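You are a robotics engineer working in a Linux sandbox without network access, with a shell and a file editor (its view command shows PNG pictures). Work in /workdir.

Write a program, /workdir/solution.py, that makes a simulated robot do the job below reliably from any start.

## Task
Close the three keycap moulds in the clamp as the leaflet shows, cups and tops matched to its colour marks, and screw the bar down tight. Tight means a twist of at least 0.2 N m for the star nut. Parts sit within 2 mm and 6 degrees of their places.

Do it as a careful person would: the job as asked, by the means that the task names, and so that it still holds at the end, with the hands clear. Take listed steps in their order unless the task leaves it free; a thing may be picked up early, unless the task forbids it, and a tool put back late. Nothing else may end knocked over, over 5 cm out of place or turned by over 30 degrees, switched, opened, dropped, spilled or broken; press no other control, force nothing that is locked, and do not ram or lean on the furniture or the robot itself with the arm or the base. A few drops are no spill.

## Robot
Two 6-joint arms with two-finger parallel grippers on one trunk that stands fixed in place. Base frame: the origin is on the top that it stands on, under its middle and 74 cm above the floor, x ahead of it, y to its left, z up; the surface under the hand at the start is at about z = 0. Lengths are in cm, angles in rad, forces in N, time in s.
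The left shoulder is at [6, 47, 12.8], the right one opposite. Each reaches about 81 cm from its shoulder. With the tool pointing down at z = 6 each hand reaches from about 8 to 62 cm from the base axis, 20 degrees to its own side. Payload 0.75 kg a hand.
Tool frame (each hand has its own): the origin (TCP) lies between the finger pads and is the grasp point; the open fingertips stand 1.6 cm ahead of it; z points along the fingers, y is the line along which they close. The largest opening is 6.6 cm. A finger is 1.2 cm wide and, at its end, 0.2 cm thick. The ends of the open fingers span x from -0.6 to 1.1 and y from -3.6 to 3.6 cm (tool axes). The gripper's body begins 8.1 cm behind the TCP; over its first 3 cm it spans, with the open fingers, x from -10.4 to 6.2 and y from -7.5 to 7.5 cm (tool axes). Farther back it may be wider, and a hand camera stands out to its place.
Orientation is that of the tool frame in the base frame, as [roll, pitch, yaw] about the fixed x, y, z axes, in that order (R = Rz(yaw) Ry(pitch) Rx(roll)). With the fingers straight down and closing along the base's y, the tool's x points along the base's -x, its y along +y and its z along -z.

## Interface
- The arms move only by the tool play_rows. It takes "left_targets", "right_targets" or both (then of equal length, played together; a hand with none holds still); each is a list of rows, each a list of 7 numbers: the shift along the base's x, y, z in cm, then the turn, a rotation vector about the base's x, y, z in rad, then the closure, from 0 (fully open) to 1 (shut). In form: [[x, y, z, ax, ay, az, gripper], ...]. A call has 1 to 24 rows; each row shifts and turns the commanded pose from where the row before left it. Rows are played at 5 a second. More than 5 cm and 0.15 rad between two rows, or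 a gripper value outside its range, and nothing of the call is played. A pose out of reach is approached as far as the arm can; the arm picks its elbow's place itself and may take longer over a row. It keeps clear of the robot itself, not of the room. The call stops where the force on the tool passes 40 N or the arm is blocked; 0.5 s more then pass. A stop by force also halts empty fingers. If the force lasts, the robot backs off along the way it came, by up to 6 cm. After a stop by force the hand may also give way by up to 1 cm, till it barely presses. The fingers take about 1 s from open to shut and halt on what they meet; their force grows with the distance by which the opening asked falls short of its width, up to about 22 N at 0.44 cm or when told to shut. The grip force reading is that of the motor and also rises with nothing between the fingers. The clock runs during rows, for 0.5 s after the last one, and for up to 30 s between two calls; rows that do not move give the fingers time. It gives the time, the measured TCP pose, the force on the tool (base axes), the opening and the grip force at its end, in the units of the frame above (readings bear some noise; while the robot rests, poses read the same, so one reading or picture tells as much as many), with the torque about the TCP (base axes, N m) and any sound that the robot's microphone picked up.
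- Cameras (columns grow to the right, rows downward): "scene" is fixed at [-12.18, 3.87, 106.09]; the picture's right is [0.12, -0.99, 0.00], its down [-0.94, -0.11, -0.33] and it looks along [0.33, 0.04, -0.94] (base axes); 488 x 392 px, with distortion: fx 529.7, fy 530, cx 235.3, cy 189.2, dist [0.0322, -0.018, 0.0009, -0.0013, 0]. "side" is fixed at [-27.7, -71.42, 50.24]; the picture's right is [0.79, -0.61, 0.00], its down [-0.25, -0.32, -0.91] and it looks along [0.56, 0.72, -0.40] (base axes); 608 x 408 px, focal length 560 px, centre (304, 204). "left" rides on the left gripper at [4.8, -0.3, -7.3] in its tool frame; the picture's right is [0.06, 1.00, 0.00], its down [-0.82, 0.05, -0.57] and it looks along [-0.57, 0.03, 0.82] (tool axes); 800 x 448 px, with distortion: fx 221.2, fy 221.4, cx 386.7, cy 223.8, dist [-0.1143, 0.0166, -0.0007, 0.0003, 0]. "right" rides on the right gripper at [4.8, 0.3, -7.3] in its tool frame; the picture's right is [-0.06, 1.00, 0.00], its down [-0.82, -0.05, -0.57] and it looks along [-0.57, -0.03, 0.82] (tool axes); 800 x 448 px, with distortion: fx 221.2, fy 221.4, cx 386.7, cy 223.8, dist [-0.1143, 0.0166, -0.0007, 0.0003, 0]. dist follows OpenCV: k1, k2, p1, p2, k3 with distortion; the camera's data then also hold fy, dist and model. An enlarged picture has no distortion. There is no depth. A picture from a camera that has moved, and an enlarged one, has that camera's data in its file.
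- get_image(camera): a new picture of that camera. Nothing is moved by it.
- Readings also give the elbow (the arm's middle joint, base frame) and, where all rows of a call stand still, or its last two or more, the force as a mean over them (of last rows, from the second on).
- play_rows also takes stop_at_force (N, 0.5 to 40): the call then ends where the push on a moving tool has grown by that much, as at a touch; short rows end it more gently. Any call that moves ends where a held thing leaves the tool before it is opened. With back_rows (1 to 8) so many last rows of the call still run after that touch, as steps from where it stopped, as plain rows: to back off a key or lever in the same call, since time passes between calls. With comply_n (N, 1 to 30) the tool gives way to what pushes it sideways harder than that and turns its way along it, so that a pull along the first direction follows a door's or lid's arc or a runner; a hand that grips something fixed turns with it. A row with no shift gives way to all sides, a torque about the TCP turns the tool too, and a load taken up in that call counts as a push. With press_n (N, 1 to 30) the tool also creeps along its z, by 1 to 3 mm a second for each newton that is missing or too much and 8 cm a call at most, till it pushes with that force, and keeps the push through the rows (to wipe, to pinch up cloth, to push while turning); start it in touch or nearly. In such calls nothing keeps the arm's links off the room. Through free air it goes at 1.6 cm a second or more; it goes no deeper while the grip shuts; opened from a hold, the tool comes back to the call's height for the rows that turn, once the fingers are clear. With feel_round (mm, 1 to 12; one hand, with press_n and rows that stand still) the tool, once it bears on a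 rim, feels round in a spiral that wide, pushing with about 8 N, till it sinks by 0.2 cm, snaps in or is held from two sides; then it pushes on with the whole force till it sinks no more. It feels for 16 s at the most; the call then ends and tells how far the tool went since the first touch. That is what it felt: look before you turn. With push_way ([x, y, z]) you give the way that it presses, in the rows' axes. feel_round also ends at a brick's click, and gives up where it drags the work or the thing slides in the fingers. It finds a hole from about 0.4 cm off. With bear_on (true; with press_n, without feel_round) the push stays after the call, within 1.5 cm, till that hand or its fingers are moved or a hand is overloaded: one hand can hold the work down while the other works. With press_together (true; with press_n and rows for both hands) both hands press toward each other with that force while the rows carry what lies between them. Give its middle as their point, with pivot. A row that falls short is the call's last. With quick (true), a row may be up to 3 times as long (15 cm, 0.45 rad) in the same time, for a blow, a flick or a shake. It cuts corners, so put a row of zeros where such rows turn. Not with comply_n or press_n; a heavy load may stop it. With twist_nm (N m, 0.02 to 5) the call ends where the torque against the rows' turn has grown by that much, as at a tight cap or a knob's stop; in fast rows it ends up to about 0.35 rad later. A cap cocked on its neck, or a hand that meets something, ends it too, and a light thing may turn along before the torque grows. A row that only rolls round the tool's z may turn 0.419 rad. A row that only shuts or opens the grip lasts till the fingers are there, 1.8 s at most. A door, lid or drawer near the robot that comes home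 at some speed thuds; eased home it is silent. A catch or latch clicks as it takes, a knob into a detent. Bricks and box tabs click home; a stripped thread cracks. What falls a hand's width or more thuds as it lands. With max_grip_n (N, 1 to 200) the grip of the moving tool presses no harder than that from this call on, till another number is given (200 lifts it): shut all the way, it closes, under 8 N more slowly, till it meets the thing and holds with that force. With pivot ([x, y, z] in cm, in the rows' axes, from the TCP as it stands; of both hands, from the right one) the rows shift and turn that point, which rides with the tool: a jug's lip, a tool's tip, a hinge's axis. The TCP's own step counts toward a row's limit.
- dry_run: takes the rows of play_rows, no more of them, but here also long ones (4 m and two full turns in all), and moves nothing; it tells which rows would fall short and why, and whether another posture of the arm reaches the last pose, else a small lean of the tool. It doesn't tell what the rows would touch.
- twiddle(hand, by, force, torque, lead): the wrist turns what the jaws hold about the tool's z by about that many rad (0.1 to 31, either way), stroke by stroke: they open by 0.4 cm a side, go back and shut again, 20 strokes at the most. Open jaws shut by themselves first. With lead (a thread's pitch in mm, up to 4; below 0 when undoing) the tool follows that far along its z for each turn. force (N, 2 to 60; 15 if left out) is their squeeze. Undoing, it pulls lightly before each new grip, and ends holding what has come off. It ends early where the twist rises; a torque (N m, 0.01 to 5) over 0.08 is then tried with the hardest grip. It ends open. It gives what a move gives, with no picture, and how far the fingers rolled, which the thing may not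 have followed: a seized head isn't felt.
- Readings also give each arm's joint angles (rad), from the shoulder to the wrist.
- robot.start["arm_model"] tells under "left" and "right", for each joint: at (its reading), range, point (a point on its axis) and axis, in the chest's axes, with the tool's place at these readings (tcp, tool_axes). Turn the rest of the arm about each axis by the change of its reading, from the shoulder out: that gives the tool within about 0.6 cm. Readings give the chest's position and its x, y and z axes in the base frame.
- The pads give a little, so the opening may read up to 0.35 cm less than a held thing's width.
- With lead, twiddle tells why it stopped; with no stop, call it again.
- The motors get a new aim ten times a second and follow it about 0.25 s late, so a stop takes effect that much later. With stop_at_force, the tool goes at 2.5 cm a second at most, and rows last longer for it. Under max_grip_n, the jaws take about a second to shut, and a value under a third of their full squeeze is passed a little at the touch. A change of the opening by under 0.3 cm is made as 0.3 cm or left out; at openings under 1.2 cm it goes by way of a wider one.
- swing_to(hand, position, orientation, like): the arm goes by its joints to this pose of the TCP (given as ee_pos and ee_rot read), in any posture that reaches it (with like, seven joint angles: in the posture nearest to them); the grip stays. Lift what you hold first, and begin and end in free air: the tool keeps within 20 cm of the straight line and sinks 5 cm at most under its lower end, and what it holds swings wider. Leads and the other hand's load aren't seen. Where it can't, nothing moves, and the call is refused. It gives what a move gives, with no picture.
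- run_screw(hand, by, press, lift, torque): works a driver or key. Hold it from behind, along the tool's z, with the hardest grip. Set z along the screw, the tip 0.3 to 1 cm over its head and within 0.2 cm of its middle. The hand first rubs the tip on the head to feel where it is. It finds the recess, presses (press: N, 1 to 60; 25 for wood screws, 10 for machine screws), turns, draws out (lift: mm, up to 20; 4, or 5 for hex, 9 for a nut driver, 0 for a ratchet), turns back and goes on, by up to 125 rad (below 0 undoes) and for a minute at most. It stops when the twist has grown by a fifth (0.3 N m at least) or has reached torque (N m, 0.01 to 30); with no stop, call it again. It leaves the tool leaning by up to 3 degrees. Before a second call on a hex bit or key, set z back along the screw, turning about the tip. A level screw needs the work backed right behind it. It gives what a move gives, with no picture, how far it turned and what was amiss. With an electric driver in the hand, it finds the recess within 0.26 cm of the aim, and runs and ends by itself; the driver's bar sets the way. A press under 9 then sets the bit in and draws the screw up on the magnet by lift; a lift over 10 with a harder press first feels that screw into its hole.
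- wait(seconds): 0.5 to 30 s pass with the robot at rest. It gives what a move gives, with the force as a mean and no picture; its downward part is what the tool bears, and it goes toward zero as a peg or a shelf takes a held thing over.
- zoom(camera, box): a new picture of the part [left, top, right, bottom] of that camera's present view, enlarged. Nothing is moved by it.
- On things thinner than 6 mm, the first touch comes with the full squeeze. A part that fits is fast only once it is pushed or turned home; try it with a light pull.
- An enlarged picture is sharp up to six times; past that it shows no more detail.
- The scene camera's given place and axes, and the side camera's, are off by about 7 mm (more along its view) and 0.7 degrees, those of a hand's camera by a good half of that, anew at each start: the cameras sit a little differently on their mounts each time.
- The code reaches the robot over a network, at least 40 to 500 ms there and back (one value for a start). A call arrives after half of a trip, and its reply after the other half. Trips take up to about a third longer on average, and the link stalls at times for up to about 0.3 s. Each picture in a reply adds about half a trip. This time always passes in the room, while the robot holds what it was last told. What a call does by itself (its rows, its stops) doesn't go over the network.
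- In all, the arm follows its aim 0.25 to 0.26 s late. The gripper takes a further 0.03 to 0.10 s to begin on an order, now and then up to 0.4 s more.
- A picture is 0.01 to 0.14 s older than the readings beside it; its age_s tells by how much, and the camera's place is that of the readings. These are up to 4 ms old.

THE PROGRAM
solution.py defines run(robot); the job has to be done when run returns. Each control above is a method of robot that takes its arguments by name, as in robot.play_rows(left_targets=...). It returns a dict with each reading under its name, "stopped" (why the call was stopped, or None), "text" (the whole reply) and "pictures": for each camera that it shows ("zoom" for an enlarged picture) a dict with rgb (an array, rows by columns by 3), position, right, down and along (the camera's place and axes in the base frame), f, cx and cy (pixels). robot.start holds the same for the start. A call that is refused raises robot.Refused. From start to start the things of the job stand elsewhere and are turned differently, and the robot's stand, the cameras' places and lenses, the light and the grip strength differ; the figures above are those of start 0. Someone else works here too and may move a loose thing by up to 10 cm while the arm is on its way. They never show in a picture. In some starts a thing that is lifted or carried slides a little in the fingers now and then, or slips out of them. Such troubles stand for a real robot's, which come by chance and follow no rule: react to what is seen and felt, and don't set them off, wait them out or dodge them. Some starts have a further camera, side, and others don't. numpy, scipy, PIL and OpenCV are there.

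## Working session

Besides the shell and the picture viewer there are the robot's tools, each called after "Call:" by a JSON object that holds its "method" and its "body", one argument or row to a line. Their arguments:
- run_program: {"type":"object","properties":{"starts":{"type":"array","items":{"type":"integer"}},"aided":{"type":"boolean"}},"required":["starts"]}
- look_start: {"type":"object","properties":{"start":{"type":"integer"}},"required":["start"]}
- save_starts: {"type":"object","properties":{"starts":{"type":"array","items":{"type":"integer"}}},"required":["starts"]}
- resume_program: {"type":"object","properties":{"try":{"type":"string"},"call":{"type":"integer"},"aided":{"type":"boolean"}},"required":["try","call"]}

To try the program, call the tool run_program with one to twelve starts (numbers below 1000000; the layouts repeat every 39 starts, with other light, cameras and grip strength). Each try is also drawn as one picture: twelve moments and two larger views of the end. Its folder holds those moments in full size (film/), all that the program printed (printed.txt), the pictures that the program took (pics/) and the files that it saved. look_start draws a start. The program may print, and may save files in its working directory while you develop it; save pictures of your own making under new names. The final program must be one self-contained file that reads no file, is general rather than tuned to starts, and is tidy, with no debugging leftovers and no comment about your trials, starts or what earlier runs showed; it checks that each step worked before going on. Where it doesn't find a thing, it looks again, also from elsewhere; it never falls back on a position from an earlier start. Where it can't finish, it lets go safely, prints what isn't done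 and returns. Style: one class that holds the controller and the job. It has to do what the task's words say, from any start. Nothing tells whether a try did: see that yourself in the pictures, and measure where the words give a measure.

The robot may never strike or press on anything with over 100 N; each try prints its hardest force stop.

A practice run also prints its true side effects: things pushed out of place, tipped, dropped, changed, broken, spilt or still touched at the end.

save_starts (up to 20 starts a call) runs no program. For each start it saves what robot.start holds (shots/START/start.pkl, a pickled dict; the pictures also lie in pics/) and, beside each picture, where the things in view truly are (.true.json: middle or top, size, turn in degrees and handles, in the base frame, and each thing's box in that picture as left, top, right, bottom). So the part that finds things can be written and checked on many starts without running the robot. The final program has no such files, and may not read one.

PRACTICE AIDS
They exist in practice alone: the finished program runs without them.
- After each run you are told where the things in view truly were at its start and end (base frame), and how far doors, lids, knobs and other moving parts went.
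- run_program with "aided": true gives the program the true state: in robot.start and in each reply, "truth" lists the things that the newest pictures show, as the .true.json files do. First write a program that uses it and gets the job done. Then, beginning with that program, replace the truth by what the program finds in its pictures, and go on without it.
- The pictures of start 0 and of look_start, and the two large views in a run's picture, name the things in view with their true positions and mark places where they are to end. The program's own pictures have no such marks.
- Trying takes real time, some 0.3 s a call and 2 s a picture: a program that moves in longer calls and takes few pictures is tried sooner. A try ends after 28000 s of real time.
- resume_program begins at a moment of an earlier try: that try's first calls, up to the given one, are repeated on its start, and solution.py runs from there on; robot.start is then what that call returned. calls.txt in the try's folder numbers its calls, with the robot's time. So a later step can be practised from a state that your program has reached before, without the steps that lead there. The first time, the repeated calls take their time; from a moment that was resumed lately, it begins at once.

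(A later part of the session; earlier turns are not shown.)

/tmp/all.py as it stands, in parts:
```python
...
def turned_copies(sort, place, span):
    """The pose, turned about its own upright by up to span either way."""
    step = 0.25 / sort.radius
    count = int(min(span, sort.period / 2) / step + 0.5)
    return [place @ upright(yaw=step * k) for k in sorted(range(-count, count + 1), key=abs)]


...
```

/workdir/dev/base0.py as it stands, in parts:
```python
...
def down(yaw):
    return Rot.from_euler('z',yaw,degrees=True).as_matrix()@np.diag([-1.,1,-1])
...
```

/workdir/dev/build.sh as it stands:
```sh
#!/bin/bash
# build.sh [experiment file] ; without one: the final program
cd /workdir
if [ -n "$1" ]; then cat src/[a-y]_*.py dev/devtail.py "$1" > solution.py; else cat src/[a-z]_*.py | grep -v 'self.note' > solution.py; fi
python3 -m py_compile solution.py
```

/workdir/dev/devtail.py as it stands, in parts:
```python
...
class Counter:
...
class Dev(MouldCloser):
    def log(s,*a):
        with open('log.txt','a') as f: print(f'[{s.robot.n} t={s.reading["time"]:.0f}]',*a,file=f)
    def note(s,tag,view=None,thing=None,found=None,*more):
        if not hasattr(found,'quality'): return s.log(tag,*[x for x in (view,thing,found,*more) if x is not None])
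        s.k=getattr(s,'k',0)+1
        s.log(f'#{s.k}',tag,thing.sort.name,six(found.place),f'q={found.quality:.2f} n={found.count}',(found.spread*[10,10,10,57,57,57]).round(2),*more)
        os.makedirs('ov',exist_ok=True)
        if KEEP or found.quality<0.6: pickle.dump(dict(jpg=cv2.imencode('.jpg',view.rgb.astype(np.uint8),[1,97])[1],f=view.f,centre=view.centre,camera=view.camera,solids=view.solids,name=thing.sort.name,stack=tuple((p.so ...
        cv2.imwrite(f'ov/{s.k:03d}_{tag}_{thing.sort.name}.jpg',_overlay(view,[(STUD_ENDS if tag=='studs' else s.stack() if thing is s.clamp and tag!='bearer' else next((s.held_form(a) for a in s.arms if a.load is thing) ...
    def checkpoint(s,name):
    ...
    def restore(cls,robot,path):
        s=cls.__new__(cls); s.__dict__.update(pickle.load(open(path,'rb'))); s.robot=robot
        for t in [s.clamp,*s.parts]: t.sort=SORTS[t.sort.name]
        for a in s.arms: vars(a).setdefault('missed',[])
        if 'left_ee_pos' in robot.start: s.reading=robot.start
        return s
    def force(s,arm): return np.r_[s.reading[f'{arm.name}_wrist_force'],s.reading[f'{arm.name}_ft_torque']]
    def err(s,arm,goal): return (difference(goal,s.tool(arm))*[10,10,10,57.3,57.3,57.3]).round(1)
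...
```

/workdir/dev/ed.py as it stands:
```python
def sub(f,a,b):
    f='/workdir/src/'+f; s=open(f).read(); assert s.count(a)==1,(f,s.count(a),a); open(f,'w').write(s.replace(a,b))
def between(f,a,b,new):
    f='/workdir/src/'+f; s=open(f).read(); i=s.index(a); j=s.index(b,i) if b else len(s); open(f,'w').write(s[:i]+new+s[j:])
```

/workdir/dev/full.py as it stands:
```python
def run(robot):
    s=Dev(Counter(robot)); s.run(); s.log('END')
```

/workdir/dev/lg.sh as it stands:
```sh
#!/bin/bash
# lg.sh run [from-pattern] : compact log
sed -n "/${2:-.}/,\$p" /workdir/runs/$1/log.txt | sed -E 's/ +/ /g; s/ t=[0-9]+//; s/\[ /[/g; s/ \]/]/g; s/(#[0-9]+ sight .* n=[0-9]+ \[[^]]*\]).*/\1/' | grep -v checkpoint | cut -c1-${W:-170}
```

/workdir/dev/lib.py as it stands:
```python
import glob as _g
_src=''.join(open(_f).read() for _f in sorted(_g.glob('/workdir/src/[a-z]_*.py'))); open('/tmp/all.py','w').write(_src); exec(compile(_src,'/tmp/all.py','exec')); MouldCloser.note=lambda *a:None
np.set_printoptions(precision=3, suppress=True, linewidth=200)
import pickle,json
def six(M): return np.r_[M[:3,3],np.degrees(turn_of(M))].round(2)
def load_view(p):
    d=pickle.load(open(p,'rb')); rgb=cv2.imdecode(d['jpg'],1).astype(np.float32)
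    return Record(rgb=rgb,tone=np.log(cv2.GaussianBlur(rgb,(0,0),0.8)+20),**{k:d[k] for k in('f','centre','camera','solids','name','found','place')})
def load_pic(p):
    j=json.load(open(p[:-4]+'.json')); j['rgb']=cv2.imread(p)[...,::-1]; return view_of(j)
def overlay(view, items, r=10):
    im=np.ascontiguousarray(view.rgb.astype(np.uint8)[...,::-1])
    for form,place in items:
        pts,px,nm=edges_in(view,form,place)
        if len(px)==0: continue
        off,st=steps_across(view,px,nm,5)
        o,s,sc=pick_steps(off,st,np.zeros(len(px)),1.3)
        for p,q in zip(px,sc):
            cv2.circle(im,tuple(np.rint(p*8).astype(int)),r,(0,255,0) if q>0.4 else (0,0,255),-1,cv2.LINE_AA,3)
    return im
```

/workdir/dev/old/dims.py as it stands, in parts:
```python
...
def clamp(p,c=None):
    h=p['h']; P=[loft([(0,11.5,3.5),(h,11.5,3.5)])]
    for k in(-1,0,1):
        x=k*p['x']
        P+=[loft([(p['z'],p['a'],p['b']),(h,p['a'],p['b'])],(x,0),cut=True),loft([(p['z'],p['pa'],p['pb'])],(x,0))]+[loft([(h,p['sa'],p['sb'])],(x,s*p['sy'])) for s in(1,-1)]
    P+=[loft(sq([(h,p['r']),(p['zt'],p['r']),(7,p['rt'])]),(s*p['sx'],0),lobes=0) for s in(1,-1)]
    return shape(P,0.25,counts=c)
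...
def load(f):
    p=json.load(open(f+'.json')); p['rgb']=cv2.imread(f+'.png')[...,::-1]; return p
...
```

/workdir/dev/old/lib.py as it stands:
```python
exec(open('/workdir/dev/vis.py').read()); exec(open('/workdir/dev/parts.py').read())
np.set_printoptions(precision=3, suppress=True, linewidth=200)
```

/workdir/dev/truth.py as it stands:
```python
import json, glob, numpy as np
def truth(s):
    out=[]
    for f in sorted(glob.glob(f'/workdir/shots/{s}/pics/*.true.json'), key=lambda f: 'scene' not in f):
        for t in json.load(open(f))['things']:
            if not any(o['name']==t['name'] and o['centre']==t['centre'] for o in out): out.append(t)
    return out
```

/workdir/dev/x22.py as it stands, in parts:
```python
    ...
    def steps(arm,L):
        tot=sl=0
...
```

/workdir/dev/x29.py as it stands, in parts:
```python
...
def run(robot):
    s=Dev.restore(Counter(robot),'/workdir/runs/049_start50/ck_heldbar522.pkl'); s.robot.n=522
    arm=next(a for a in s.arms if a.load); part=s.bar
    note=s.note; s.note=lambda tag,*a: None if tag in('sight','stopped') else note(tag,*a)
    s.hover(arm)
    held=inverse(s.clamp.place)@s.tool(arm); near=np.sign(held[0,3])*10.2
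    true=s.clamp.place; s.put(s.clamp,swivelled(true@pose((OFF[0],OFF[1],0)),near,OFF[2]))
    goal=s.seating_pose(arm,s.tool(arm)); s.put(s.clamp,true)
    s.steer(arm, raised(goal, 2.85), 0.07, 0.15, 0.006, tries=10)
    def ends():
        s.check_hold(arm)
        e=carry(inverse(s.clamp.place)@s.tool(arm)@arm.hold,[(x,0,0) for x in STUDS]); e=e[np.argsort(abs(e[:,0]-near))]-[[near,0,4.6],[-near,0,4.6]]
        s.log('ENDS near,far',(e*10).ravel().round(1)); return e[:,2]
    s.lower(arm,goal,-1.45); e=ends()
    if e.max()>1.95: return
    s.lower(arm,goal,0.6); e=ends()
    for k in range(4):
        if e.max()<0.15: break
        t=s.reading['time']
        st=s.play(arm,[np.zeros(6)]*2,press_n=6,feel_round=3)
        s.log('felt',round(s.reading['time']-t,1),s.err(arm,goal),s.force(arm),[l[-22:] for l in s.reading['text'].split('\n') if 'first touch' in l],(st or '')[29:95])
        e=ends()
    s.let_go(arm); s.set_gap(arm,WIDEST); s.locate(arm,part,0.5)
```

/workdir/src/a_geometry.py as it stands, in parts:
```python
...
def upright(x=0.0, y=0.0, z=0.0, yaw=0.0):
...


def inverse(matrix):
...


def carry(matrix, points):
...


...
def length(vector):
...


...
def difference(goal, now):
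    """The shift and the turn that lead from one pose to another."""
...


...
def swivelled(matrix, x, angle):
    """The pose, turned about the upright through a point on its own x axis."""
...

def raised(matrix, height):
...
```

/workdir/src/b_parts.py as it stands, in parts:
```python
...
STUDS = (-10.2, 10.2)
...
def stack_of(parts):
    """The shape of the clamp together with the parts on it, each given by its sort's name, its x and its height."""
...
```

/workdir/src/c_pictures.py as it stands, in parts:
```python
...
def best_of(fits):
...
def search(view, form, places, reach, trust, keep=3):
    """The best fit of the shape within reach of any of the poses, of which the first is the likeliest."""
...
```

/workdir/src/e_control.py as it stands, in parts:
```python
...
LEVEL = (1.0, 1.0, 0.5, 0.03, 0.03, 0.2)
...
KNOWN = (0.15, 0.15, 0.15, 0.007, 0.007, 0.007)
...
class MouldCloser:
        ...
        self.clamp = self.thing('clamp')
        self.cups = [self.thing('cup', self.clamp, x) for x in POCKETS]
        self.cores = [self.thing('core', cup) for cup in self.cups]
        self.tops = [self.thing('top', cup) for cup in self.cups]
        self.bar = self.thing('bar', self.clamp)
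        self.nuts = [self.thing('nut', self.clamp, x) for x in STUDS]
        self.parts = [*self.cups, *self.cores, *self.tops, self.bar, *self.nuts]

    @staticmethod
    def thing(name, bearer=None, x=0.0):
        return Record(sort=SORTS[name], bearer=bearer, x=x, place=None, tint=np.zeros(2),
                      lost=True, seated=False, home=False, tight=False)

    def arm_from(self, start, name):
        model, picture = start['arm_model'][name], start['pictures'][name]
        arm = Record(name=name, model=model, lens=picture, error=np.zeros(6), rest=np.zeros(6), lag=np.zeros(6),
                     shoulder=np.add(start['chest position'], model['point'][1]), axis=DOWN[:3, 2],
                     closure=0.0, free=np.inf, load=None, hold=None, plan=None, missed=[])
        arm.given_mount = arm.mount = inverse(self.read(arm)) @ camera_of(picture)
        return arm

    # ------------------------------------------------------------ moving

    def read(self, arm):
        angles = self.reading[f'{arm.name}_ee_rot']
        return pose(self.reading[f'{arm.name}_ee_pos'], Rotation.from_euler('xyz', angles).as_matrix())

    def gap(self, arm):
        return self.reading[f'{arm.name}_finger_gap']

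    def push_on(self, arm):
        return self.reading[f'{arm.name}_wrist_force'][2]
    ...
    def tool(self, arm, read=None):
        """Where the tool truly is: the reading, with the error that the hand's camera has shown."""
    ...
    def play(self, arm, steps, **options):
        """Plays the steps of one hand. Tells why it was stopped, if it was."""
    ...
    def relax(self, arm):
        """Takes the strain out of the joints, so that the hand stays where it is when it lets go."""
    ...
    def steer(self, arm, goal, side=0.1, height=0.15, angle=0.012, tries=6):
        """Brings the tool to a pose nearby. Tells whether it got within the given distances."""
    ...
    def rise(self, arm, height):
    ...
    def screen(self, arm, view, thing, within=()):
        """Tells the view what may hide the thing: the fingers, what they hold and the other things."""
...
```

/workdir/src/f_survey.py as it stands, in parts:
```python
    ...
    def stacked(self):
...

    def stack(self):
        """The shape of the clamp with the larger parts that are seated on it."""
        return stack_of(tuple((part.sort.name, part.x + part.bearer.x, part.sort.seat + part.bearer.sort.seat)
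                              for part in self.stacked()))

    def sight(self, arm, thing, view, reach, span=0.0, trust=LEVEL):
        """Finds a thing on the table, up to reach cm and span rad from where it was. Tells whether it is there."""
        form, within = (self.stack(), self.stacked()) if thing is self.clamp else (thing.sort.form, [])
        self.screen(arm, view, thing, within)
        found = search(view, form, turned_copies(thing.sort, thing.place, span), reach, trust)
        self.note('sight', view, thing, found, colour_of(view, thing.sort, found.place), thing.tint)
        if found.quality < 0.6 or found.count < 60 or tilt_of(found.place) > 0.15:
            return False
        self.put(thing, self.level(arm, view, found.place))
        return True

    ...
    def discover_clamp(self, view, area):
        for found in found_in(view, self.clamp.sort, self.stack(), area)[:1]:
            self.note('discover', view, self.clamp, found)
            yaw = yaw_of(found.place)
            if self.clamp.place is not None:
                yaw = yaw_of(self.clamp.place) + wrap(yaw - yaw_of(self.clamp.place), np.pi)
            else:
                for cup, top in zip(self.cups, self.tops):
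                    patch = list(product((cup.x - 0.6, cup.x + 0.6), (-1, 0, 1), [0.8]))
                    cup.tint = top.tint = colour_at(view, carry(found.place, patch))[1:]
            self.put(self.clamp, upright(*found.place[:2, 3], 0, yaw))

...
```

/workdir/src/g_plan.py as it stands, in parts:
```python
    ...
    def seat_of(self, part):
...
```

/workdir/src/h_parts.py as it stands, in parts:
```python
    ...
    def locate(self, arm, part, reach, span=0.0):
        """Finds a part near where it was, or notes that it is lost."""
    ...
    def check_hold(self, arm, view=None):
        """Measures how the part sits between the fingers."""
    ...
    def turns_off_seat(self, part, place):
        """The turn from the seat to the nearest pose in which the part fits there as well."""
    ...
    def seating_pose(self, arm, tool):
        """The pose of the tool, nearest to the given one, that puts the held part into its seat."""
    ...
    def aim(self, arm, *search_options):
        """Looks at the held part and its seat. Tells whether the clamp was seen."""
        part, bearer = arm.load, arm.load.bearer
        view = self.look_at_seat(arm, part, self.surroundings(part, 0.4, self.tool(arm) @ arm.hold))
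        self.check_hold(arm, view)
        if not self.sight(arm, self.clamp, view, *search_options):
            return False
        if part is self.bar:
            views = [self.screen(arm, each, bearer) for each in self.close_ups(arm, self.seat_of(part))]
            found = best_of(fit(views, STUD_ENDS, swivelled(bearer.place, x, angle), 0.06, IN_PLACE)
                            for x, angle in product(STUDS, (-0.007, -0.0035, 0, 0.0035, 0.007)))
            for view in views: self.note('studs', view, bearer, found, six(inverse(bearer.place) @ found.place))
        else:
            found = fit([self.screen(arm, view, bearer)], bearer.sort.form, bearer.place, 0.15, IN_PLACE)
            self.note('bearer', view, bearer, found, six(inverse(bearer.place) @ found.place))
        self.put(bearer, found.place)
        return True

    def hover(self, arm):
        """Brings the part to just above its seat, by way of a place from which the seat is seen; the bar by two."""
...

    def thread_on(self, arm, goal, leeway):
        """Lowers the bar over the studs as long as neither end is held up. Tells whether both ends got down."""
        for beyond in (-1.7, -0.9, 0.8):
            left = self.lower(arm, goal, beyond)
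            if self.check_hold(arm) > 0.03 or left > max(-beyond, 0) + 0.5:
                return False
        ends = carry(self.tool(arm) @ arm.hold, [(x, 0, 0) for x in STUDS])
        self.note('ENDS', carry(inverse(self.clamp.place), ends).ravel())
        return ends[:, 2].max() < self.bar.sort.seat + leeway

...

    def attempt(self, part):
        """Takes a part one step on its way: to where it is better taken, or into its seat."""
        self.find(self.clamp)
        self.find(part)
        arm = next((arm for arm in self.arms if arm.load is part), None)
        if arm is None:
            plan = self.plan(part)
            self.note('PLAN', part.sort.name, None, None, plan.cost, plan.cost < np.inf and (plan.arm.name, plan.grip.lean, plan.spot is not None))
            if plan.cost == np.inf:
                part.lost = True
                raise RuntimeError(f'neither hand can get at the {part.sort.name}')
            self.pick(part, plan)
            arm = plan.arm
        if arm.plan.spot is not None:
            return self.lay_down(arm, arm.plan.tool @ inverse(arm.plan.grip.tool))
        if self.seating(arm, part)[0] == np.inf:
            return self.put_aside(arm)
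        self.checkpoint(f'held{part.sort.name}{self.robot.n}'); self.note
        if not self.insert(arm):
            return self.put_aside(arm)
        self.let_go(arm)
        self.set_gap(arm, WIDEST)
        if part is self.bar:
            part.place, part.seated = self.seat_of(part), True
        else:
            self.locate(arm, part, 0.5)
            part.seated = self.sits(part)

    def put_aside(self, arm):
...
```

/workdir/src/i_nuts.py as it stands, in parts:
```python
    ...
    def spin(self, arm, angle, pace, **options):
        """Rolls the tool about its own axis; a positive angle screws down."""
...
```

Call:
{"method": "resume_program", "body": {
  "try": "049_start50",
  "call": 522
}}

```text
start 50: the program ran to its end; ended at 753 s after 40 calls; force stops 0; side effects: none; picture: runs/052_start50/film.png
truly, at the start (base frame, cm): mould clamp middle [20.3, 7.4, 3.5], turned -88.0 degrees; mould cup middle [3.8, 20.3, 1.4], turned -129.0 degrees; mould cup middle [26.7, 39.1, 1.4], turned -122.0 degrees; mould cup middle [12.9, 11.2, 1.4], turned 176.0 degrees; stem core middle [15.5, -13.8, 1.2], turned 73.0 degrees; stem core middle [9.1, -11.7, 1.2], turned -27.0 degrees; stem core middle [34.9, -20.1, 1.2], turned -15.0 degrees; mould top middle [22.9, -19.0, 0.8], turned -145.0 degrees; mould top middle [12.1, -0.3, 0.8], turned 148.0 degrees; mould top middle [32.7, -7.7, 0.8], turned -178.0 degrees; pressure bar middle [30.2, 13.4, 0.5], turned -89.0 degrees; star nut middle [19.5, 25.1, 0.7], turned 166.0 degrees; star nut middle [22.9, -9.1, 0.7], turned 145.0 degrees; mould leaflet middle [45.2, 27.3, 13.3], turned -93.0 degrees; green t-shirt middle [64.6, -20.0, 0.2], its own corners (two of the hem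, then the upper outer ends) [[82.9, -6.5, 0.2], [82.8, -33.4, 0.5], [55.9, -40.9, 0.3], [55.9, 0.9, 0.3]], the middle of its top edge [48.6, -20.0, 0.2], 100% lying open; folded green t-shirt middle [71.4, 13.5, 3.0], turned 91.0 degrees
truly, at the end (base frame, cm): mould clamp middle [20.3, 7.4, 3.5], turned -88.0 degrees; mould cup middle [20.4, 7.4, 2.2], turned -88.0 degrees; mould cup middle [20.5, 1.4, 2.2], turned 92.0 degrees; mould cup middle [20.2, 13.4, 2.2], turned 92.0 degrees; mould top middle [20.6, 1.3, 3.8], turned -88.0 degrees; mould top middle [20.2, 13.4, 3.8], turned 92.0 degrees; mould top middle [20.4, 7.3, 3.8], turned 92.0 degrees; pressure bar middle [20.4, 7.5, 5.1], turned -88.0 degrees; star nut middle [19.5, 25.1, 0.7], turned 166.0 degrees; star nut middle [22.9, -9.1, 0.7], turned 145.0 degrees; mould leaflet middle [45.2, 27.3, 13.3], turned -93.0 degrees; pad keycap middle [24.4, 55.1, 0.6], turned -88.0 degrees
```

```bash
cd /workdir && W=175 dev/lg.sh 052_start50 lower | uniq -f2 | sed -E 's/n=[0-9]+ \[[^]]*\]//';  sed -i 's/^OFF=.*/OFF=(0,0.03,0.004)/' dev/x29.py; dev/build.sh dev/x29.py
```

```text
[543] lower [0.1 -0.2 -24.8 0.1 0. -0.] [-0.5 0.4 0.9 0.14 0.08 0.05]
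[544] lower [-0.4 -0.3 -20.7 0.1 0. -0.] [-0.8 -1.4 1. 0.16 0.07 0.1]
[545] lower [-0.3 -0.3 -16.9 0.1 0.1 -0.] [0.5 -0.7 1.1 0.14 0.06 -0.01]
[546] lower [-0.5 0.3 -13.7 0.1 0.1 -0.] [0.6 0.1 0.8 0.16 0.03 0.02]
[549] #127 hold bar [20.1 7.08 6.05 0.19 -0.51 92.08] q=0.80  [-0.3 -0. -0.5 0. 0.5 -0.1]
[549] ENDS near,far [-0.7 -0.3 15. -0.6 0.4 13.5]
[550] lower [-0.3 -0.5 -8.8 -0.1 0.1 -0.1] [0. -0.3 0.2 0.07 -0.04 0.04]
[551] lower [-0.4 0. -5.5 -0.2 0. -0.] [-0.6 -1.2 0.8 0.17 0.05 0.08]
[552] lower [-0.5 0.3 -1.7 -0.2 0. -0.] [0.6 -0.5 1.4 0.15 0.03 0.09]
[553] lower [-0.3 0.3 1. 0.1 -0.1 0.] [0.1 -0.1 5.7 0.08 -0.04 0.11]
[554] lower [-0.2 -0.4 2.8 0.2 0. 0.] [-1.1 2.7 9.3 -0.04 0.05 -0.18]
[557] #128 hold bar [20.1 7.16 4.52 -0.81 0.56 92.04] q=0.82  [0.1 0.1 -1.4 0. -1.2 -0.1]
[557] ENDS near,far [0.1 0. -2.4 0.1 0.6 0.7]
[562] #129 on clamp bar [20.11 7.18 4.7 0.23 -0.32 92.16] q=0.91  REL [0.08 -0.01 0.1 -0.06 -0.35 -0.09]
```

Call:
{"method": "resume_program", "body": {
  "try": "049_start50",
  "call": 522
}}

```text
start 50: the program ran to its end; ended at 752 s after 39 calls; force stops 0; side effects: none; picture: runs/053_start50/film.png
truly, at the start (base frame, cm): mould clamp middle [20.3, 7.4, 3.5], turned -88.0 degrees; mould cup middle [3.8, 20.3, 1.4], turned -129.0 degrees; mould cup middle [26.7, 39.1, 1.4], turned -122.0 degrees; mould cup middle [12.9, 11.2, 1.4], turned 176.0 degrees; stem core middle [15.5, -13.8, 1.2], turned 73.0 degrees; stem core middle [9.1, -11.7, 1.2], turned -27.0 degrees; stem core middle [34.9, -20.1, 1.2], turned -15.0 degrees; mould top middle [22.9, -19.0, 0.8], turned -145.0 degrees; mould top middle [12.1, -0.3, 0.8], turned 148.0 degrees; mould top middle [32.7, -7.7, 0.8], turned -178.0 degrees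; pressure bar middle [30.2, 13.4, 0.5], turned -89.0 degrees; star nut middle [19.5, 25.1, 0.7], turned 166.0 degrees; star nut middle [22.9, -9.1, 0.7], turned 145.0 degrees; mould leaflet middle [45.2, 27.3, 13.3], turned -93.0 degrees; green t-shirt middle [64.6, -20.0, 0.2], its own corners (two of the hem, then the upper outer ends) [[82.9, -6.5, 0.2], [82.8, -33.4, 0.5], [55.9, -40.9, 0.3], [55.9, 0.9, 0.3]], the middle of its top edge [48.6, -20.0, 0.2], 100% lying open; folded green t-shirt middle [71.4, 13.5, 3.0], turned 91.0 degrees
truly, at the end (base frame, cm): mould clamp middle [20.3, 7.4, 3.5], turned -88.0 degrees; mould cup middle [20.4, 7.4, 2.2], turned -88.0 degrees; mould cup middle [20.6, 1.4, 2.2], turned 92.0 degrees; mould cup middle [20.2, 13.4, 2.2], turned 92.0 degrees; mould top middle [20.6, 1.4, 3.8], turned -88.0 degrees; mould top middle [20.2, 13.4, 3.8], turned 92.0 degrees; mould top middle [20.4, 7.4, 3.8], turned 92.0 degrees; pressure bar middle [20.3, 7.5, 5.1], turned -88.0 degrees; star nut middle [19.5, 25.1, 0.7], turned 166.0 degrees; star nut middle [22.9, -9.1, 0.7], turned 145.0 degrees; mould leaflet middle [45.2, 27.3, 13.3], turned -93.0 degrees; pad keycap middle [24.4, 55.1, 0.6], turned -88.0 degrees
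```

```bash
cd /workdir && W=175 dev/lg.sh 053_start50 lower | uniq -f2 | sed -E 's/n=[0-9]+ \[[^]]*\]//'
```

```text
[542] lower [0.4 -0.5 -24.4 -0.1 -0.1 -0.1] [0.2 -0.7 1. 0.12 0.05 0.09]
[543] lower [0.3 -0.3 -19.8 -0.2 -0. -0.1] [0.3 0. -0.1 0.14 0.04 0.06]
[544] lower [-0.1 -0.4 -15.7 -0.2 -0. 0.4] [-0.2 -0.8 0.7 0.15 0.04 0.06]
[545] lower [-0.1 -0.6 -14.1 -0.1 -0. 0.4] [-0.1 0.3 0.6 0.15 0.08 -0.08]
[548] #127 hold bar [20.1 7.19 6.05 0.3 -0.49 92.19] q=0.79  [-0.1 0. -0.5 0. 0.4 -0.1]
[548] ENDS near,far [0.5 0. 15.3 0.5 0.2 13.6]
[549] lower [-0.7 0.3 -10.4 0. 0.1 0.3] [-0.2 -0.3 1.5 0.17 0.03 0.01]
[550] lower [-0.4 -0.7 -5.8 0.1 0.1 0.1] [0.1 0. 1.1 0.14 0.04 -0.08]
[551] lower [-0.1 0.5 -2.7 0.2 0.1 -0.] [0. 0. 1.1 0.01 0.05 -0.12]
[552] lower [0.4 0.5 0.5 0.1 -0.2 0.4] [1.1 -0.9 4.8 0.15 -0.1 0.06]
[553] lower [0.1 0.2 1.9 0.2 -0.1 0.2] [0.3 1.4 8.8 0.11 0.09 -0.09]
[556] #128 hold bar [20.1 7.09 4.52 -0.19 0.12 92.5] q=0.83  [0. 0.1 -0.7 0. -0.5 -0.2]
[556] ENDS near,far [-0.4 0.6 -1.1 -0.4 -0.4 -0.1]
[561] #129 on clamp bar [20.1 7.19 4.67 0.26 -0.07 92.52] q=0.91  REL [0.09 -0. 0.07 0.11 -0.21 0.26]
```

```bash
cd /workdir && sed -i 's/^OFF=.*/OFF=(0,0,0); OFF2=0.011/; s/^    s.lower(arm,goal,0.6); e=ends()/    s.lower(arm,swivelled(true,near,OFF2)@inverse(true)@goal,0.6); e=ends()/' dev/x29.py; dev/build.sh dev/x29.py
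```

```text
(no output)
```

Call:
{"method": "resume_program", "body": {
  "try": "049_start50",
  "call": 522
}}

```text
start 50: the program ran to its end; ended at 792 s after 47 calls; force stops 0; side effects: none; picture: runs/054_start50/film.png
truly, at the start (base frame, cm): mould clamp middle [20.3, 7.4, 3.5], turned -88.0 degrees; mould cup middle [3.8, 20.3, 1.4], turned -129.0 degrees; mould cup middle [26.7, 39.1, 1.4], turned -122.0 degrees; mould cup middle [12.9, 11.2, 1.4], turned 176.0 degrees; stem core middle [15.5, -13.8, 1.2], turned 73.0 degrees; stem core middle [9.1, -11.7, 1.2], turned -27.0 degrees; stem core middle [34.9, -20.1, 1.2], turned -15.0 degrees; mould top middle [22.9, -19.0, 0.8], turned -145.0 degrees; mould top middle [12.1, -0.3, 0.8], turned 148.0 degrees; mould top middle [32.7, -7.7, 0.8], turned -178.0 degrees; pressure bar middle [30.2, 13.4, 0.5], turned -89.0 degrees; star nut middle [19.5, 25.1, 0.7], turned 166.0 degrees; star nut middle [22.9, -9.1, 0.7], turned 145.0 degrees; mould leaflet middle [45.2, 27.3, 13.3], turned -93.0 degrees; green t-shirt middle [64.6, -20.0, 0.2], its own corners (two of the hem, then the upper outer ends) [[82.9, -6.5, 0.2], [82.8, -33.4, 0.5], [55.9, -40.9, 0.3], [55.9, 0.9, 0.3]], the middle of its top edge [48.6, -20.0, 0.2], 100% lying open; folded green t-shirt middle [71.4, 13.5, 3.0], turned 91.0 degrees
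truly, at the end (base frame, cm): mould clamp middle [20.3, 7.4, 3.5], turned -88.0 degrees; mould cup middle [20.4, 7.4, 2.2], turned -88.0 degrees; mould cup middle [20.5, 1.4, 2.2], turned 92.0 degrees; mould cup middle [20.1, 13.4, 2.2], turned 92.0 degrees; mould top middle [20.6, 1.3, 3.8], turned -88.0 degrees; mould top middle [20.1, 13.3, 3.8], turned 92.0 degrees; mould top middle [20.4, 7.3, 3.8], turned 92.0 degrees; pressure bar middle [20.4, 7.4, 5.1], turned -88.0 degrees; star nut middle [19.5, 25.1, 0.7], turned 166.0 degrees; star nut middle [22.9, -9.1, 0.7], turned 145.0 degrees; mould leaflet middle [45.2, 27.3, 13.3], turned -93.0 degrees
```

```bash
cd /workdir && W=175 dev/lg.sh 054_start50 ENDS | uniq -f2 | sed -E 's/n=[0-9]+ \[[^]]*\]//';  sed -i 's/^OFF=.*/OFF=(0,0,0); OFF2=-0.007/' dev/x29.py; dev/build.sh dev/x29.py
```

```text
[548] ENDS near,far [-0.3 -0.4 16. -0.2 -0.8 13.3]
[549] lower [0.6 -0. -10.5 0.2 -0.2 0.4] [-0.8 -0.7 1.5 0.15 0.02 -0.11]
[550] lower [0.5 0.2 -6.4 0.2 -0.2 0.4] [-0.7 -2.1 0.6 0.13 0. -0.14]
[551] lower [0.3 -0.3 -3.1 -0.1 0. 0.3] [-0.1 -0.1 1.6 -0.06 0.08 -0.3]
[552] lower [0. 0.4 0.3 0. 0. 0.2] [-1.2 -0.2 3.7 -0.07 0.13 -0.18]
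[553] lower [0.1 0.3 2.7 0.2 0.1 0.1] [-0.9 0.3 7.9 0.1 0.14 -0.22]
[556] #128 hold bar [20.17 7.07 4.61 -1.64 1.07 92.36] q=0.76  [-0.1 -0.4 -1.9 0. -1.9 0.4]
[556] ENDS near,far [-0.7 -0.2 -3.1 -0.6 -1. 2.6]
[557] felt 18.2 [0.4 -1.3 3.1 2.3 0.7 -0.9] [1.9 -10.1 6.4 0.17 -0.09 0.01] [': [-0.11, 0.14, -0.04]'] 
[560] #129 hold bar [20.1 7.17 4.63 -1.95 0.79 92.78] q=0.76  [0.2 0. 0.8 -0. 2. -0.1]
[560] ENDS near,far [0.4 1. -2.9 0.5 -1.4 3.2]
[561] felt 21.1 [0.2 0.8 5.1 -0.3 -0.1 0.4] [-5.3 12. 5.3 0.04 -0.16 0.1] [': [0.03, -0.19, -0.19]'] 
[564] #130 hold bar [20.1 7.05 4.42 -0.46 0.34 92.6] q=0.82  [-0.2 0.8 -2.2 0. -1.4 -1.]
[564] ENDS near,far [-1.1 0.7 -2.6 -1.1 -0.7 -0.7]
[569] #131 on clamp bar [20.11 7.05 4.68 0.59 0.22 92.46] q=0.91  REL [-0.05 -0.02 0.08 0.5 -0.24 0.18]
```

Call:
{"method": "resume_program", "body": {
  "try": "049_start50",
  "call": 522
}}

```text
start 50: the program ran to its end; ended at 757 s after 43 calls; force stops 0; side effects: none; picture: runs/055_start50/film.png
truly, at the start (base frame, cm): mould clamp middle [20.3, 7.4, 3.5], turned -88.0 degrees; mould cup middle [3.8, 20.3, 1.4], turned -129.0 degrees; mould cup middle [26.7, 39.1, 1.4], turned -122.0 degrees; mould cup middle [12.9, 11.2, 1.4], turned 176.0 degrees; stem core middle [15.5, -13.8, 1.2], turned 73.0 degrees; stem core middle [9.1, -11.7, 1.2], turned -27.0 degrees; stem core middle [34.9, -20.1, 1.2], turned -15.0 degrees; mould top middle [22.9, -19.0, 0.8], turned -145.0 degrees; mould top middle [12.1, -0.3, 0.8], turned 148.0 degrees; mould top middle [32.7, -7.7, 0.8], turned -178.0 degrees; pressure bar middle [30.2, 13.4, 0.5], turned -89.0 degrees; star nut middle [19.5, 25.1, 0.7], turned 166.0 degrees; star nut middle [22.9, -9.1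, 0.7], turned 145.0 degrees; mould leaflet middle [45.2, 27.3, 13.3], turned -93.0 degrees; green t-shirt middle [64.6, -20.0, 0.2], its own corners (two of the hem, then the upper outer ends) [[82.9, -6.5, 0.2], [82.8, -33.4, 0.5], [55.9, -40.9, 0.3], [55.9, 0.9, 0.3]], the middle of its top edge [48.6, -20.0, 0.2], 100% lying open; folded green t-shirt middle [71.4, 13.5, 3.0], turned 91.0 degrees
truly, at the end (base frame, cm): mould clamp middle [20.3, 7.4, 3.5], turned -88.0 degrees; mould cup middle [20.4, 7.4, 2.2], turned -88.0 degrees; mould cup middle [20.6, 1.4, 2.2], turned 92.0 degrees; mould cup middle [20.2, 13.4, 2.2], turned 92.0 degrees; mould top middle [20.6, 1.3, 3.8], turned -88.0 degrees; mould top middle [20.2, 13.4, 3.8], turned 92.0 degrees; mould top middle [20.4, 7.3, 3.8], turned 92.0 degrees; pressure bar middle [20.4, 7.4, 5.1], turned -88.0 degrees; star nut middle [19.5, 25.1, 0.7], turned 166.0 degrees; star nut middle [22.9, -9.1, 0.7], turned 145.0 degrees; mould leaflet middle [45.2, 27.3, 13.3], turned -93.0 degrees; pad keycap middle [24.4, 55.1, 0.6], turned -88.0 degrees
```

```bash
cd /workdir && W=175 dev/lg.sh 055_start50 ENDS | uniq -f2 | sed -E 's/n=[0-9]+ \[[^]]*\]//'
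```

```text
[551] ENDS near,far [0.1 0.1 16.1 0.1 -0.1 13.1]
[552] lower [-0.7 0.3 -10.7 0.1 -0.1 -0.2] [0.3 -0.4 1.2 0.13 0.05 -0.05]
[553] lower [-0.5 -0.4 -6. 0. -0.1 -0.2] [2.1 -0.3 1.5 0.13 0.07 -0.05]
[554] lower [0.4 -0.4 -1.5 -0.5 0.2 -0.1] [0.6 0.7 0.4 0.08 0.08 -0.08]
[555] lower [-0.1 0.7 0.7 -0.2 0.3 -0.3] [0.6 0. 4.2 0.11 0.07 -0.05]
[556] lower [-0.4 0.2 3. 0.3 0.1 -0.1] [0.2 0.1 8. 0.05 -0.05 0.02]
[557] lower [-0.5 0.1 3. 0.3 0.1 -0.1] [-0.9 2.2 12. 0.12 0.12 0.01]
[560] #128 hold bar [20.12 7.13 4.49 -0.9 0.44 92.25] q=0.82  [0. 0.1 -1.8 0. -1.5 -0.1]
[560] ENDS near,far [-0.4 -0. -2.6 -0.4 -0.2 0.7]
[565] #129 on clamp bar [20.19 7.13 4.72 0.14 -0.52 92.24] q=0.89  REL [0.02 -0.01 0.12 -0.25 -0.41 0.1]
```

```bash
cd /workdir && python3 - <<'EOF'
import sys; sys.path.insert(0,'dev')
from ed import *
between('h_parts.py','''    def thread_on''','''    def attempt(self''','''    def ends_of_bar(self, place):
        """How high the bar is above its seat at each stud."""
        ends = carry(inverse(self.seat_of(self.bar)) @ place, [(x, 0, 0) for x in STUDS])
        self.note('ENDS', (ends[np.argsort(ends[:, 0])] - [(x, 0, 0) for x in STUDS]).ravel().round(2) * 10)
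        return ends[np.argsort(ends[:, 0]), 2]

    def thread_on(self, arm, goal):
        """Lowers the bar over the studs, and works it past their steps. Tells whether both have gone in."""
        self.lower(arm, goal, -1.45)
        self.check_hold(arm)
        if self.ends_of_bar(self.tool(arm) @ arm.hold).max() > 1.95:
            return False
        for attempt in range(5):
            self.lower(arm, self.seating_pose(arm, goal), 0.5)
            self.check_hold(arm)
            ends = self.ends_of_bar(self.tool(arm) @ arm.hold)
            if ends.max() < 0.17:
                break
            if ends.min() > 0.1 or attempt % 2:
                self.play(arm, [np.zeros(6)] * 2, press_n=6, feel_round=3)
            else:
                x, y, _ = map(float, carry(self.clamp.place, (STUDS[ends.argmin()], 0, 0)) - self.tool(arm)[:3, 3])
                self.play(arm, [np.r_[0, 0, 0, 0, 0, way * 0.005] for way in [1] * 5 + [-1] * 10 + [1] * 5], pivot=[x, y, 0.0])
        return True

    def insert(self, arm):
        """Lowers the held part into its seat, with a few tries. Tells whether it went in."""
        part, entry = arm.load, arm.load.sort.entry
        for attempt in range(4):
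            self.hover(arm)
            if part is not self.bar:
                self.aim(arm, 0.4, 0.0, KNOWN)
            goal = self.seating_pose(arm, self.tool(arm))
            self.steer(arm, raised(goal, entry + 0.45), 0.07, 0.15, 0.005, tries=10)
            self.note('hovering', attempt, None, None, self.err(arm, goal), self.force(arm), arm.free)
            if self.thread_on(arm, goal) if part is self.bar else self.lower(arm, goal) < 0.4 * entry:
                return True
            self.relax(arm)
            self.rise(arm, difference(goal, self.tool(arm))[2] + entry + 2)
            self.check_hold(arm)
        return False

    def sits(self, part):
        """Whether the part, as last seen, is in its seat; the bar may be left for the nuts to press down."""
        error = difference(part.place, self.seat_of(part) @ upright(yaw=self.turns_off_seat(part, part.place)))
        if part is self.bar:
            return length(error[:2]) < 0.5 and self.ends_of_bar(part.place).max() < 0.7
        return length(error[:2]) < 0.25 and error[2] < 0.18 and length(error[3:]) < 0.1

''')
sub('h_parts.py','''        if part is self.bar:
            part.place, part.seated = self.seat_of(part), True
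        else:
            self.locate(arm, part, 0.5)
            part.seated = self.sits(part)
''','''        self.locate(arm, part, 0.5)
        part.seated = self.sits(part)
''')
EOF
cat > dev/x30.py <<'EOF'
OFF2=0.012
def run(robot):
    s=Dev.restore(Counter(robot),'/workdir/runs/049_start50/ck_heldbar522.pkl'); s.robot.n=522
    arm=next(a for a in s.arms if a.load); part=s.bar
    note=s.note; s.note=lambda tag,*a: None if tag in('sight',) else note(tag,*a)
    low=s.lower; k=[0]
    def lower(arm,goal,b):
        k[0]+=b>0; true=s.clamp.place; near=np.sign((inverse(true)@s.tool(arm))[0,3])*10.2
        return low(arm,swivelled(true,near,OFF2*(k[0]==1))@inverse(true)@goal,b)
    s.lower=lower; s.checkpoint=lambda n:None
    s.attempt(part); s.log(part.seated)
EOF
dev/build.sh dev/x30.py
```

```text
(no output)
```

Call:
{"method": "resume_program", "body": {
  "try": "049_start50",
  "call": 522
}}

```text
start 50: the program ran to its end; ended at 799 s after 66 calls; force stops 0; side effects: none; picture: runs/056_start50/film.png
truly, at the start (base frame, cm): mould clamp middle [20.3, 7.4, 3.5], turned -88.0 degrees; mould cup middle [3.8, 20.3, 1.4], turned -129.0 degrees; mould cup middle [26.7, 39.1, 1.4], turned -122.0 degrees; mould cup middle [12.9, 11.2, 1.4], turned 176.0 degrees; stem core middle [15.5, -13.8, 1.2], turned 73.0 degrees; stem core middle [9.1, -11.7, 1.2], turned -27.0 degrees; stem core middle [34.9, -20.1, 1.2], turned -15.0 degrees; mould top middle [22.9, -19.0, 0.8], turned -145.0 degrees; mould top middle [12.1, -0.3, 0.8], turned 148.0 degrees; mould top middle [32.7, -7.7, 0.8], turned -178.0 degrees; pressure bar middle [30.2, 13.4, 0.5], turned -89.0 degrees; star nut middle [19.5, 25.1, 0.7], turned 166.0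 degrees; star nut middle [22.9, -9.1, 0.7], turned 145.0 degrees; mould leaflet middle [45.2, 27.3, 13.3], turned -93.0 degrees; green t-shirt middle [64.6, -20.0, 0.2], its own corners (two of the hem, then the upper outer ends) [[82.9, -6.5, 0.2], [82.8, -33.4, 0.5], [55.9, -40.9, 0.3], [55.9, 0.9, 0.3]], the middle of its top edge [48.6, -20.0, 0.2], 100% lying open; folded green t-shirt middle [71.4, 13.5, 3.0], turned 91.0 degrees
truly, at the end (base frame, cm): mould clamp middle [20.3, 7.4, 3.5], turned -88.0 degrees; mould cup middle [20.4, 7.4, 2.2], turned -88.0 degrees; mould cup middle [20.5, 1.4, 2.2], turned 92.0 degrees; mould cup middle [20.2, 13.4, 2.2], turned 92.0 degrees; mould top middle [20.5, 1.3, 3.8], turned -88.0 degrees; mould top middle [20.2, 13.4, 3.8], turned 92.0 degrees; mould top middle [20.4, 7.3, 3.8], turned 92.0 degrees; pressure bar middle [20.4, 7.5, 5.1], turned -88.0 degrees; star nut middle [19.5, 25.1, 0.7], turned 166.0 degrees; star nut middle [22.9, -9.1, 0.7], turned 145.0 degrees; mould leaflet middle [45.2, 27.3, 13.3], turned -93.0 degrees; pad keycap middle [24.4, 55.1, 0.6], turned -88.0 degrees; volume knob middle [29.2, 55.1, 0.8], turned -90.0 degrees
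```

```bash
cd /workdir && W=175 dev/lg.sh 056_start50 ENDS | uniq -f2 | sed -E 's/n=[0-9]+ \[[^]]*\]//'; cd dev; timeout 550 python3 t_plan.py $(seq 0 2 38) > /tmp/p1.txt & cd /workdir/dev; timeout 550 python3 t_plan.py $(seq 1 2 38) > /tmp/p2.txt; wait; sort -n /tmp/p1.txt /tmp/p2.txt
```

```text
[556] ENDS [-0.2 -0.3 14. -0.2 -0.1 16.]
[557] lower [1.2 0.5 -11.5 -0.1 -0.2 0.3] [0.2 -0.6 0.9 0.12 -0.02 -0.1]
[558] lower [1.1 0.6 -9.7 -0.1 -0.3 0.2] [-1.1 -0.2 1.2 0.13 0. -0.12]
[559] lower [0.9 0.4 -6.8 -0. -0.3 0.2] [-1.3 -1.2 1.5 0.07 0.02 -0.29]
[560] lower [0.6 0.1 -3. 0.1 -0.3 0.1] [0. -1.1 1. 0.05 0.01 -0.13]
[561] lower [0.4 0.2 -0.7 0.3 -0.1 0.1] [-1.5 -0.3 3.3 -0.05 0.04 -0.12]
[562] lower [-0. 0.4 0.9 0.1 0. 0.1] [-2.2 1.9 7.9 0.09 0.18 -0.12]
[563] lower [-0. 0. 2.2 0.2 0.1 0.2] [-0.6 0.9 11.5 0.08 0.11 -0.18]
[566] #128 hold bar [20.16 7.11 4.57 -1.8 1.32 92.38] q=0.78  [-0.1 -0.3 -1.7 0. -1.7 0.3]
[566] ENDS [-0.1 -1.2 3.1 -0.2 -0.6 -3.8]
[570] #129 hold bar [20.19 7.14 4.56 -1.79 1.38 92.36] q=0.77  [0.2 0.2 -0.4 -0. 0. -0.2]
[570] ENDS [-0. -1. 2.8 -0.2 -0.6 -4.3]
[572] lower [-0.1 -0.4 1.2 2.1 0.2 -0.5] [-1.1 -1.8 0.6 -0.26 -0.04 0.12]
[573] lower [0.1 -0.4 2.1 1.4 0.2 -0.3] [-1.3 -1.6 2.7 -0.33 -0.03 0.1]
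[574] lower [0.1 -0.3 2.5 0.9 0.2 -0.1] [-1.6 0.9 7.4 -0.22 0.03 0.04]
[575] lower [0.3 -0.4 3.1 0.6 0.1 0.] [-1.3 -0.6 8.1 -0.13 0.07 -0.01]
[578] #130 hold bar [20.12 7.16 4.56 -1.69 1.17 92.58] q=0.76  [0. 0.3 -2.3 0. -1.2 -0.4]
[578] ENDS [0.2 -0.7 2.9 0.1 0.6 -3.5]
[580] lower [0.2 -0.5 3.1 0.8 0.2 0.1] [-1.6 1.3 9.1 0.04 -0.08 0.07]
[583] #131 hold bar [20.12 7.17 4.41 -0.94 0.42 92.36] q=0.82  [-0.1 0.2 -0.3 0. -0.1 -0.2]
[583] ENDS [0.2 -0.3 -0.5 0.1 0.2 -3.7]
[588] #132 on clamp bar [20.12 7.21 4.68 0.01 -0.52 92.31] q=0.90  REL [0.07 -0.04 0.08 -0.33 -0.33 0.05]
[588] ENDS [0.7 -0.5 0.2 0.7 -0.3 1.3]
[588] True
0 6s cor:r6/0.5(14,0):r0 top:r3
1 9s cor:l3/0.35(10,10):l0 top:r1(14,2):l0 nut:r3/0.35(12,-8):r0
2 3s top:r3 top:r4/-0.35(14,-4):r0 top:l3
3 2s cup:l1(14,6):r0 cor:r4 bar:r4
4 1s cup:l3 top:r3
5 2s cup:l3 nut:l3/0.5(18,30):l0
6 3s cup:l3 top:l3/-0.2(14,-2):l0 top:r1(14,-6):l0
7 3s cup:l4/0.5(12,6):r0 nut:r5/0.5(18,-30):r0
8 5s cor:l5/0.35(14,4):r0 top:r4
9 2s cor:r5/-0.7(20,18):l0 top:r3
10 1s top:r4
11 4s cor:r2(28,-2):l0 top:r3(12,8):l0
12 7s cup:r4/0.2(10,-10):r0 cup:l1(12,6):r0 cor:r10/-0.85(10,-26):r0 top:r4/0.35(38,-30):r0
13 4s cup:l6 cor:r5/-0.7(14,-4):l0
14 3s top:r1(16,-4):l0 top:r1(14,-6):l0
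15 5s cup:l3(12,6):r0 cor:r4 cor:r3/0.35(14,-4):l0 cor:r4/0.5(40,-16):r0
16 4s cor:l6/0.5(14,28):l0 top:r1(18,-4):l0 top:r1(18,-4):l0 nut:r5
17 2s cor:l3 cor:r7/-0.85(40,-10):r0
18 4s cor:l12/0.7(18,30):l0 top:l3 nut:r6
19 4s top:r1(14,-6):l0 top:l5/-0.7(12,6):l0 nut:r1(14,-6):l0
20 2s cup:l1(14,0):r0 cup:r5
21 2s top:r4/0.35(14,-6):l0 bar:l4
22 6s cup:l3/0.35(22,30):l0 cor:r8/-0.7(14,0):l0 cor:r6/-0.7(16,0):l0 top:r1(16,-4):l0 nut:l5/0.5(14,28):l0
23 3s cor:l5/0.35(10,10):l0 top:l6 top:r6 top:r4/0.5(40,-12):r0
24 3s cup:r3/0.35(16,-8):r0 top:r4/0.5(12,-28):r1
25 3s cup:l3 top:r1(16,4):l0 top:r4/-0.7(40,-14):r0
26 7s cup:r5/-0.5(34,2):l0 cup:l7/0.5(18,30):l0 cor:l2/0.35(14,4):l0 top:r1(12,-6):l0
27 4s cup:l4 cor:r4/0.35(12,-8):r0
28 3s cor:r5 top:r1(20,-4):l0 top:r1(22,-4):l0 top:r5
29 2s cup:l1(16,4):r0 nut:l4
30 4s cup:l3/0.35(10,10):l0 cup:l2(14,6):r0 top:r3/-0.35(16,-4):l0 top:r3/0.35(40,-10):r0
31 5s cup:l3/-0.2(10,-10):r0 top:r3/0.35(16,-4):l0 top:l2/0.2(12,6):r0
32 3s cor:l2/-0.35(10,10):l0 top:r1(16,-6):l1
33 5s cup:l1(12,6):r0 cup:l1(14,2):r0 cup:l2(22,-2):r0 cor:r4/0.5(18,-30):r0 top:r6/0.5(40,-14):r0
34 4s cup:r4/0.5(14,-4):l0 top:r1(12,-6):l0 top:r1(18,-4):l0
35 2s cup:l5 cor:l1(14,6):r1
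36 5s cup:l2/0.2(34,-4):r0 cup:l3/-0.2(34,-2):r0 cup:l2/-0.2(34,-2):r0 cor:l1(18,0):r0 bar:l1(26,2):r0 nut:l1(14,6):r0
37 4s cor:r8/0.5(16,6):l0 top:l2/0.2(12,4):r0
38 1s cup:l4 cup:l4 nut:l5
```

```bash
cd /workdir && python3 - <<'EOF'
import sys; sys.path.insert(0,'dev')
from ed import *
sub('h_parts.py','''                x, y, _ = map(float, carry(self.clamp.place, (STUDS[ends.argmin()], 0, 0)) - self.tool(arm)[:3, 3])
                self.play(arm, [np.r_[0, 0, 0, 0, 0, way * 0.005] for way in [1] * 5 + [-1] * 10 + [1] * 5], pivot=[x, y, 0.0])
''','''                x, y = map(float, self.tops[-ends.argmin()].place[:2, 3] - self.tool(arm)[:2, 3])
                for angle in (0.035, -0.07, 0.035):
                    self.spin(arm, angle, 0.006, pivot=[x, y, 0.0])
''')
between('f_survey.py','''    def stack(self)''','''        self.note('sight', view''','''    @staticmethod
    def stack(parts):
        """The shape of the clamp with these parts seated on it."""
        return stack_of(tuple((part.sort.name, part.x + part.bearer.x, part.sort.seat + part.bearer.sort.seat)
                              for part in parts))

    def sight(self, arm, thing, view, reach, span=0.0, trust=LEVEL):
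        """Finds a thing on the table, up to reach cm and span rad from where it was. Tells whether it is there."""
        def together_with(parts):
            return search(self.screen(arm, view, thing, parts), self.stack(parts) if parts else thing.sort.form,
                          turned_copies(thing.sort, thing.place, span), reach, trust)

        found = together_with(self.stacked() if thing is self.clamp else [])
        if found.quality < 0.65 and thing is self.clamp and self.bar.seated:
            found = best_of([found, together_with([*self.cups, *self.tops])])
''')
sub('f_survey.py',"self.stack(), area","self.stack(self.stacked()), area")
s=open('dev/devtail.py').read().replace("s.stack() if","s.stack(s.stacked()) if"); open('dev/devtail.py','w').write(s)
EOF
grep -n "stack()" src/*.py; dev/build.sh dev/full.py
```

```text
(no output)
```

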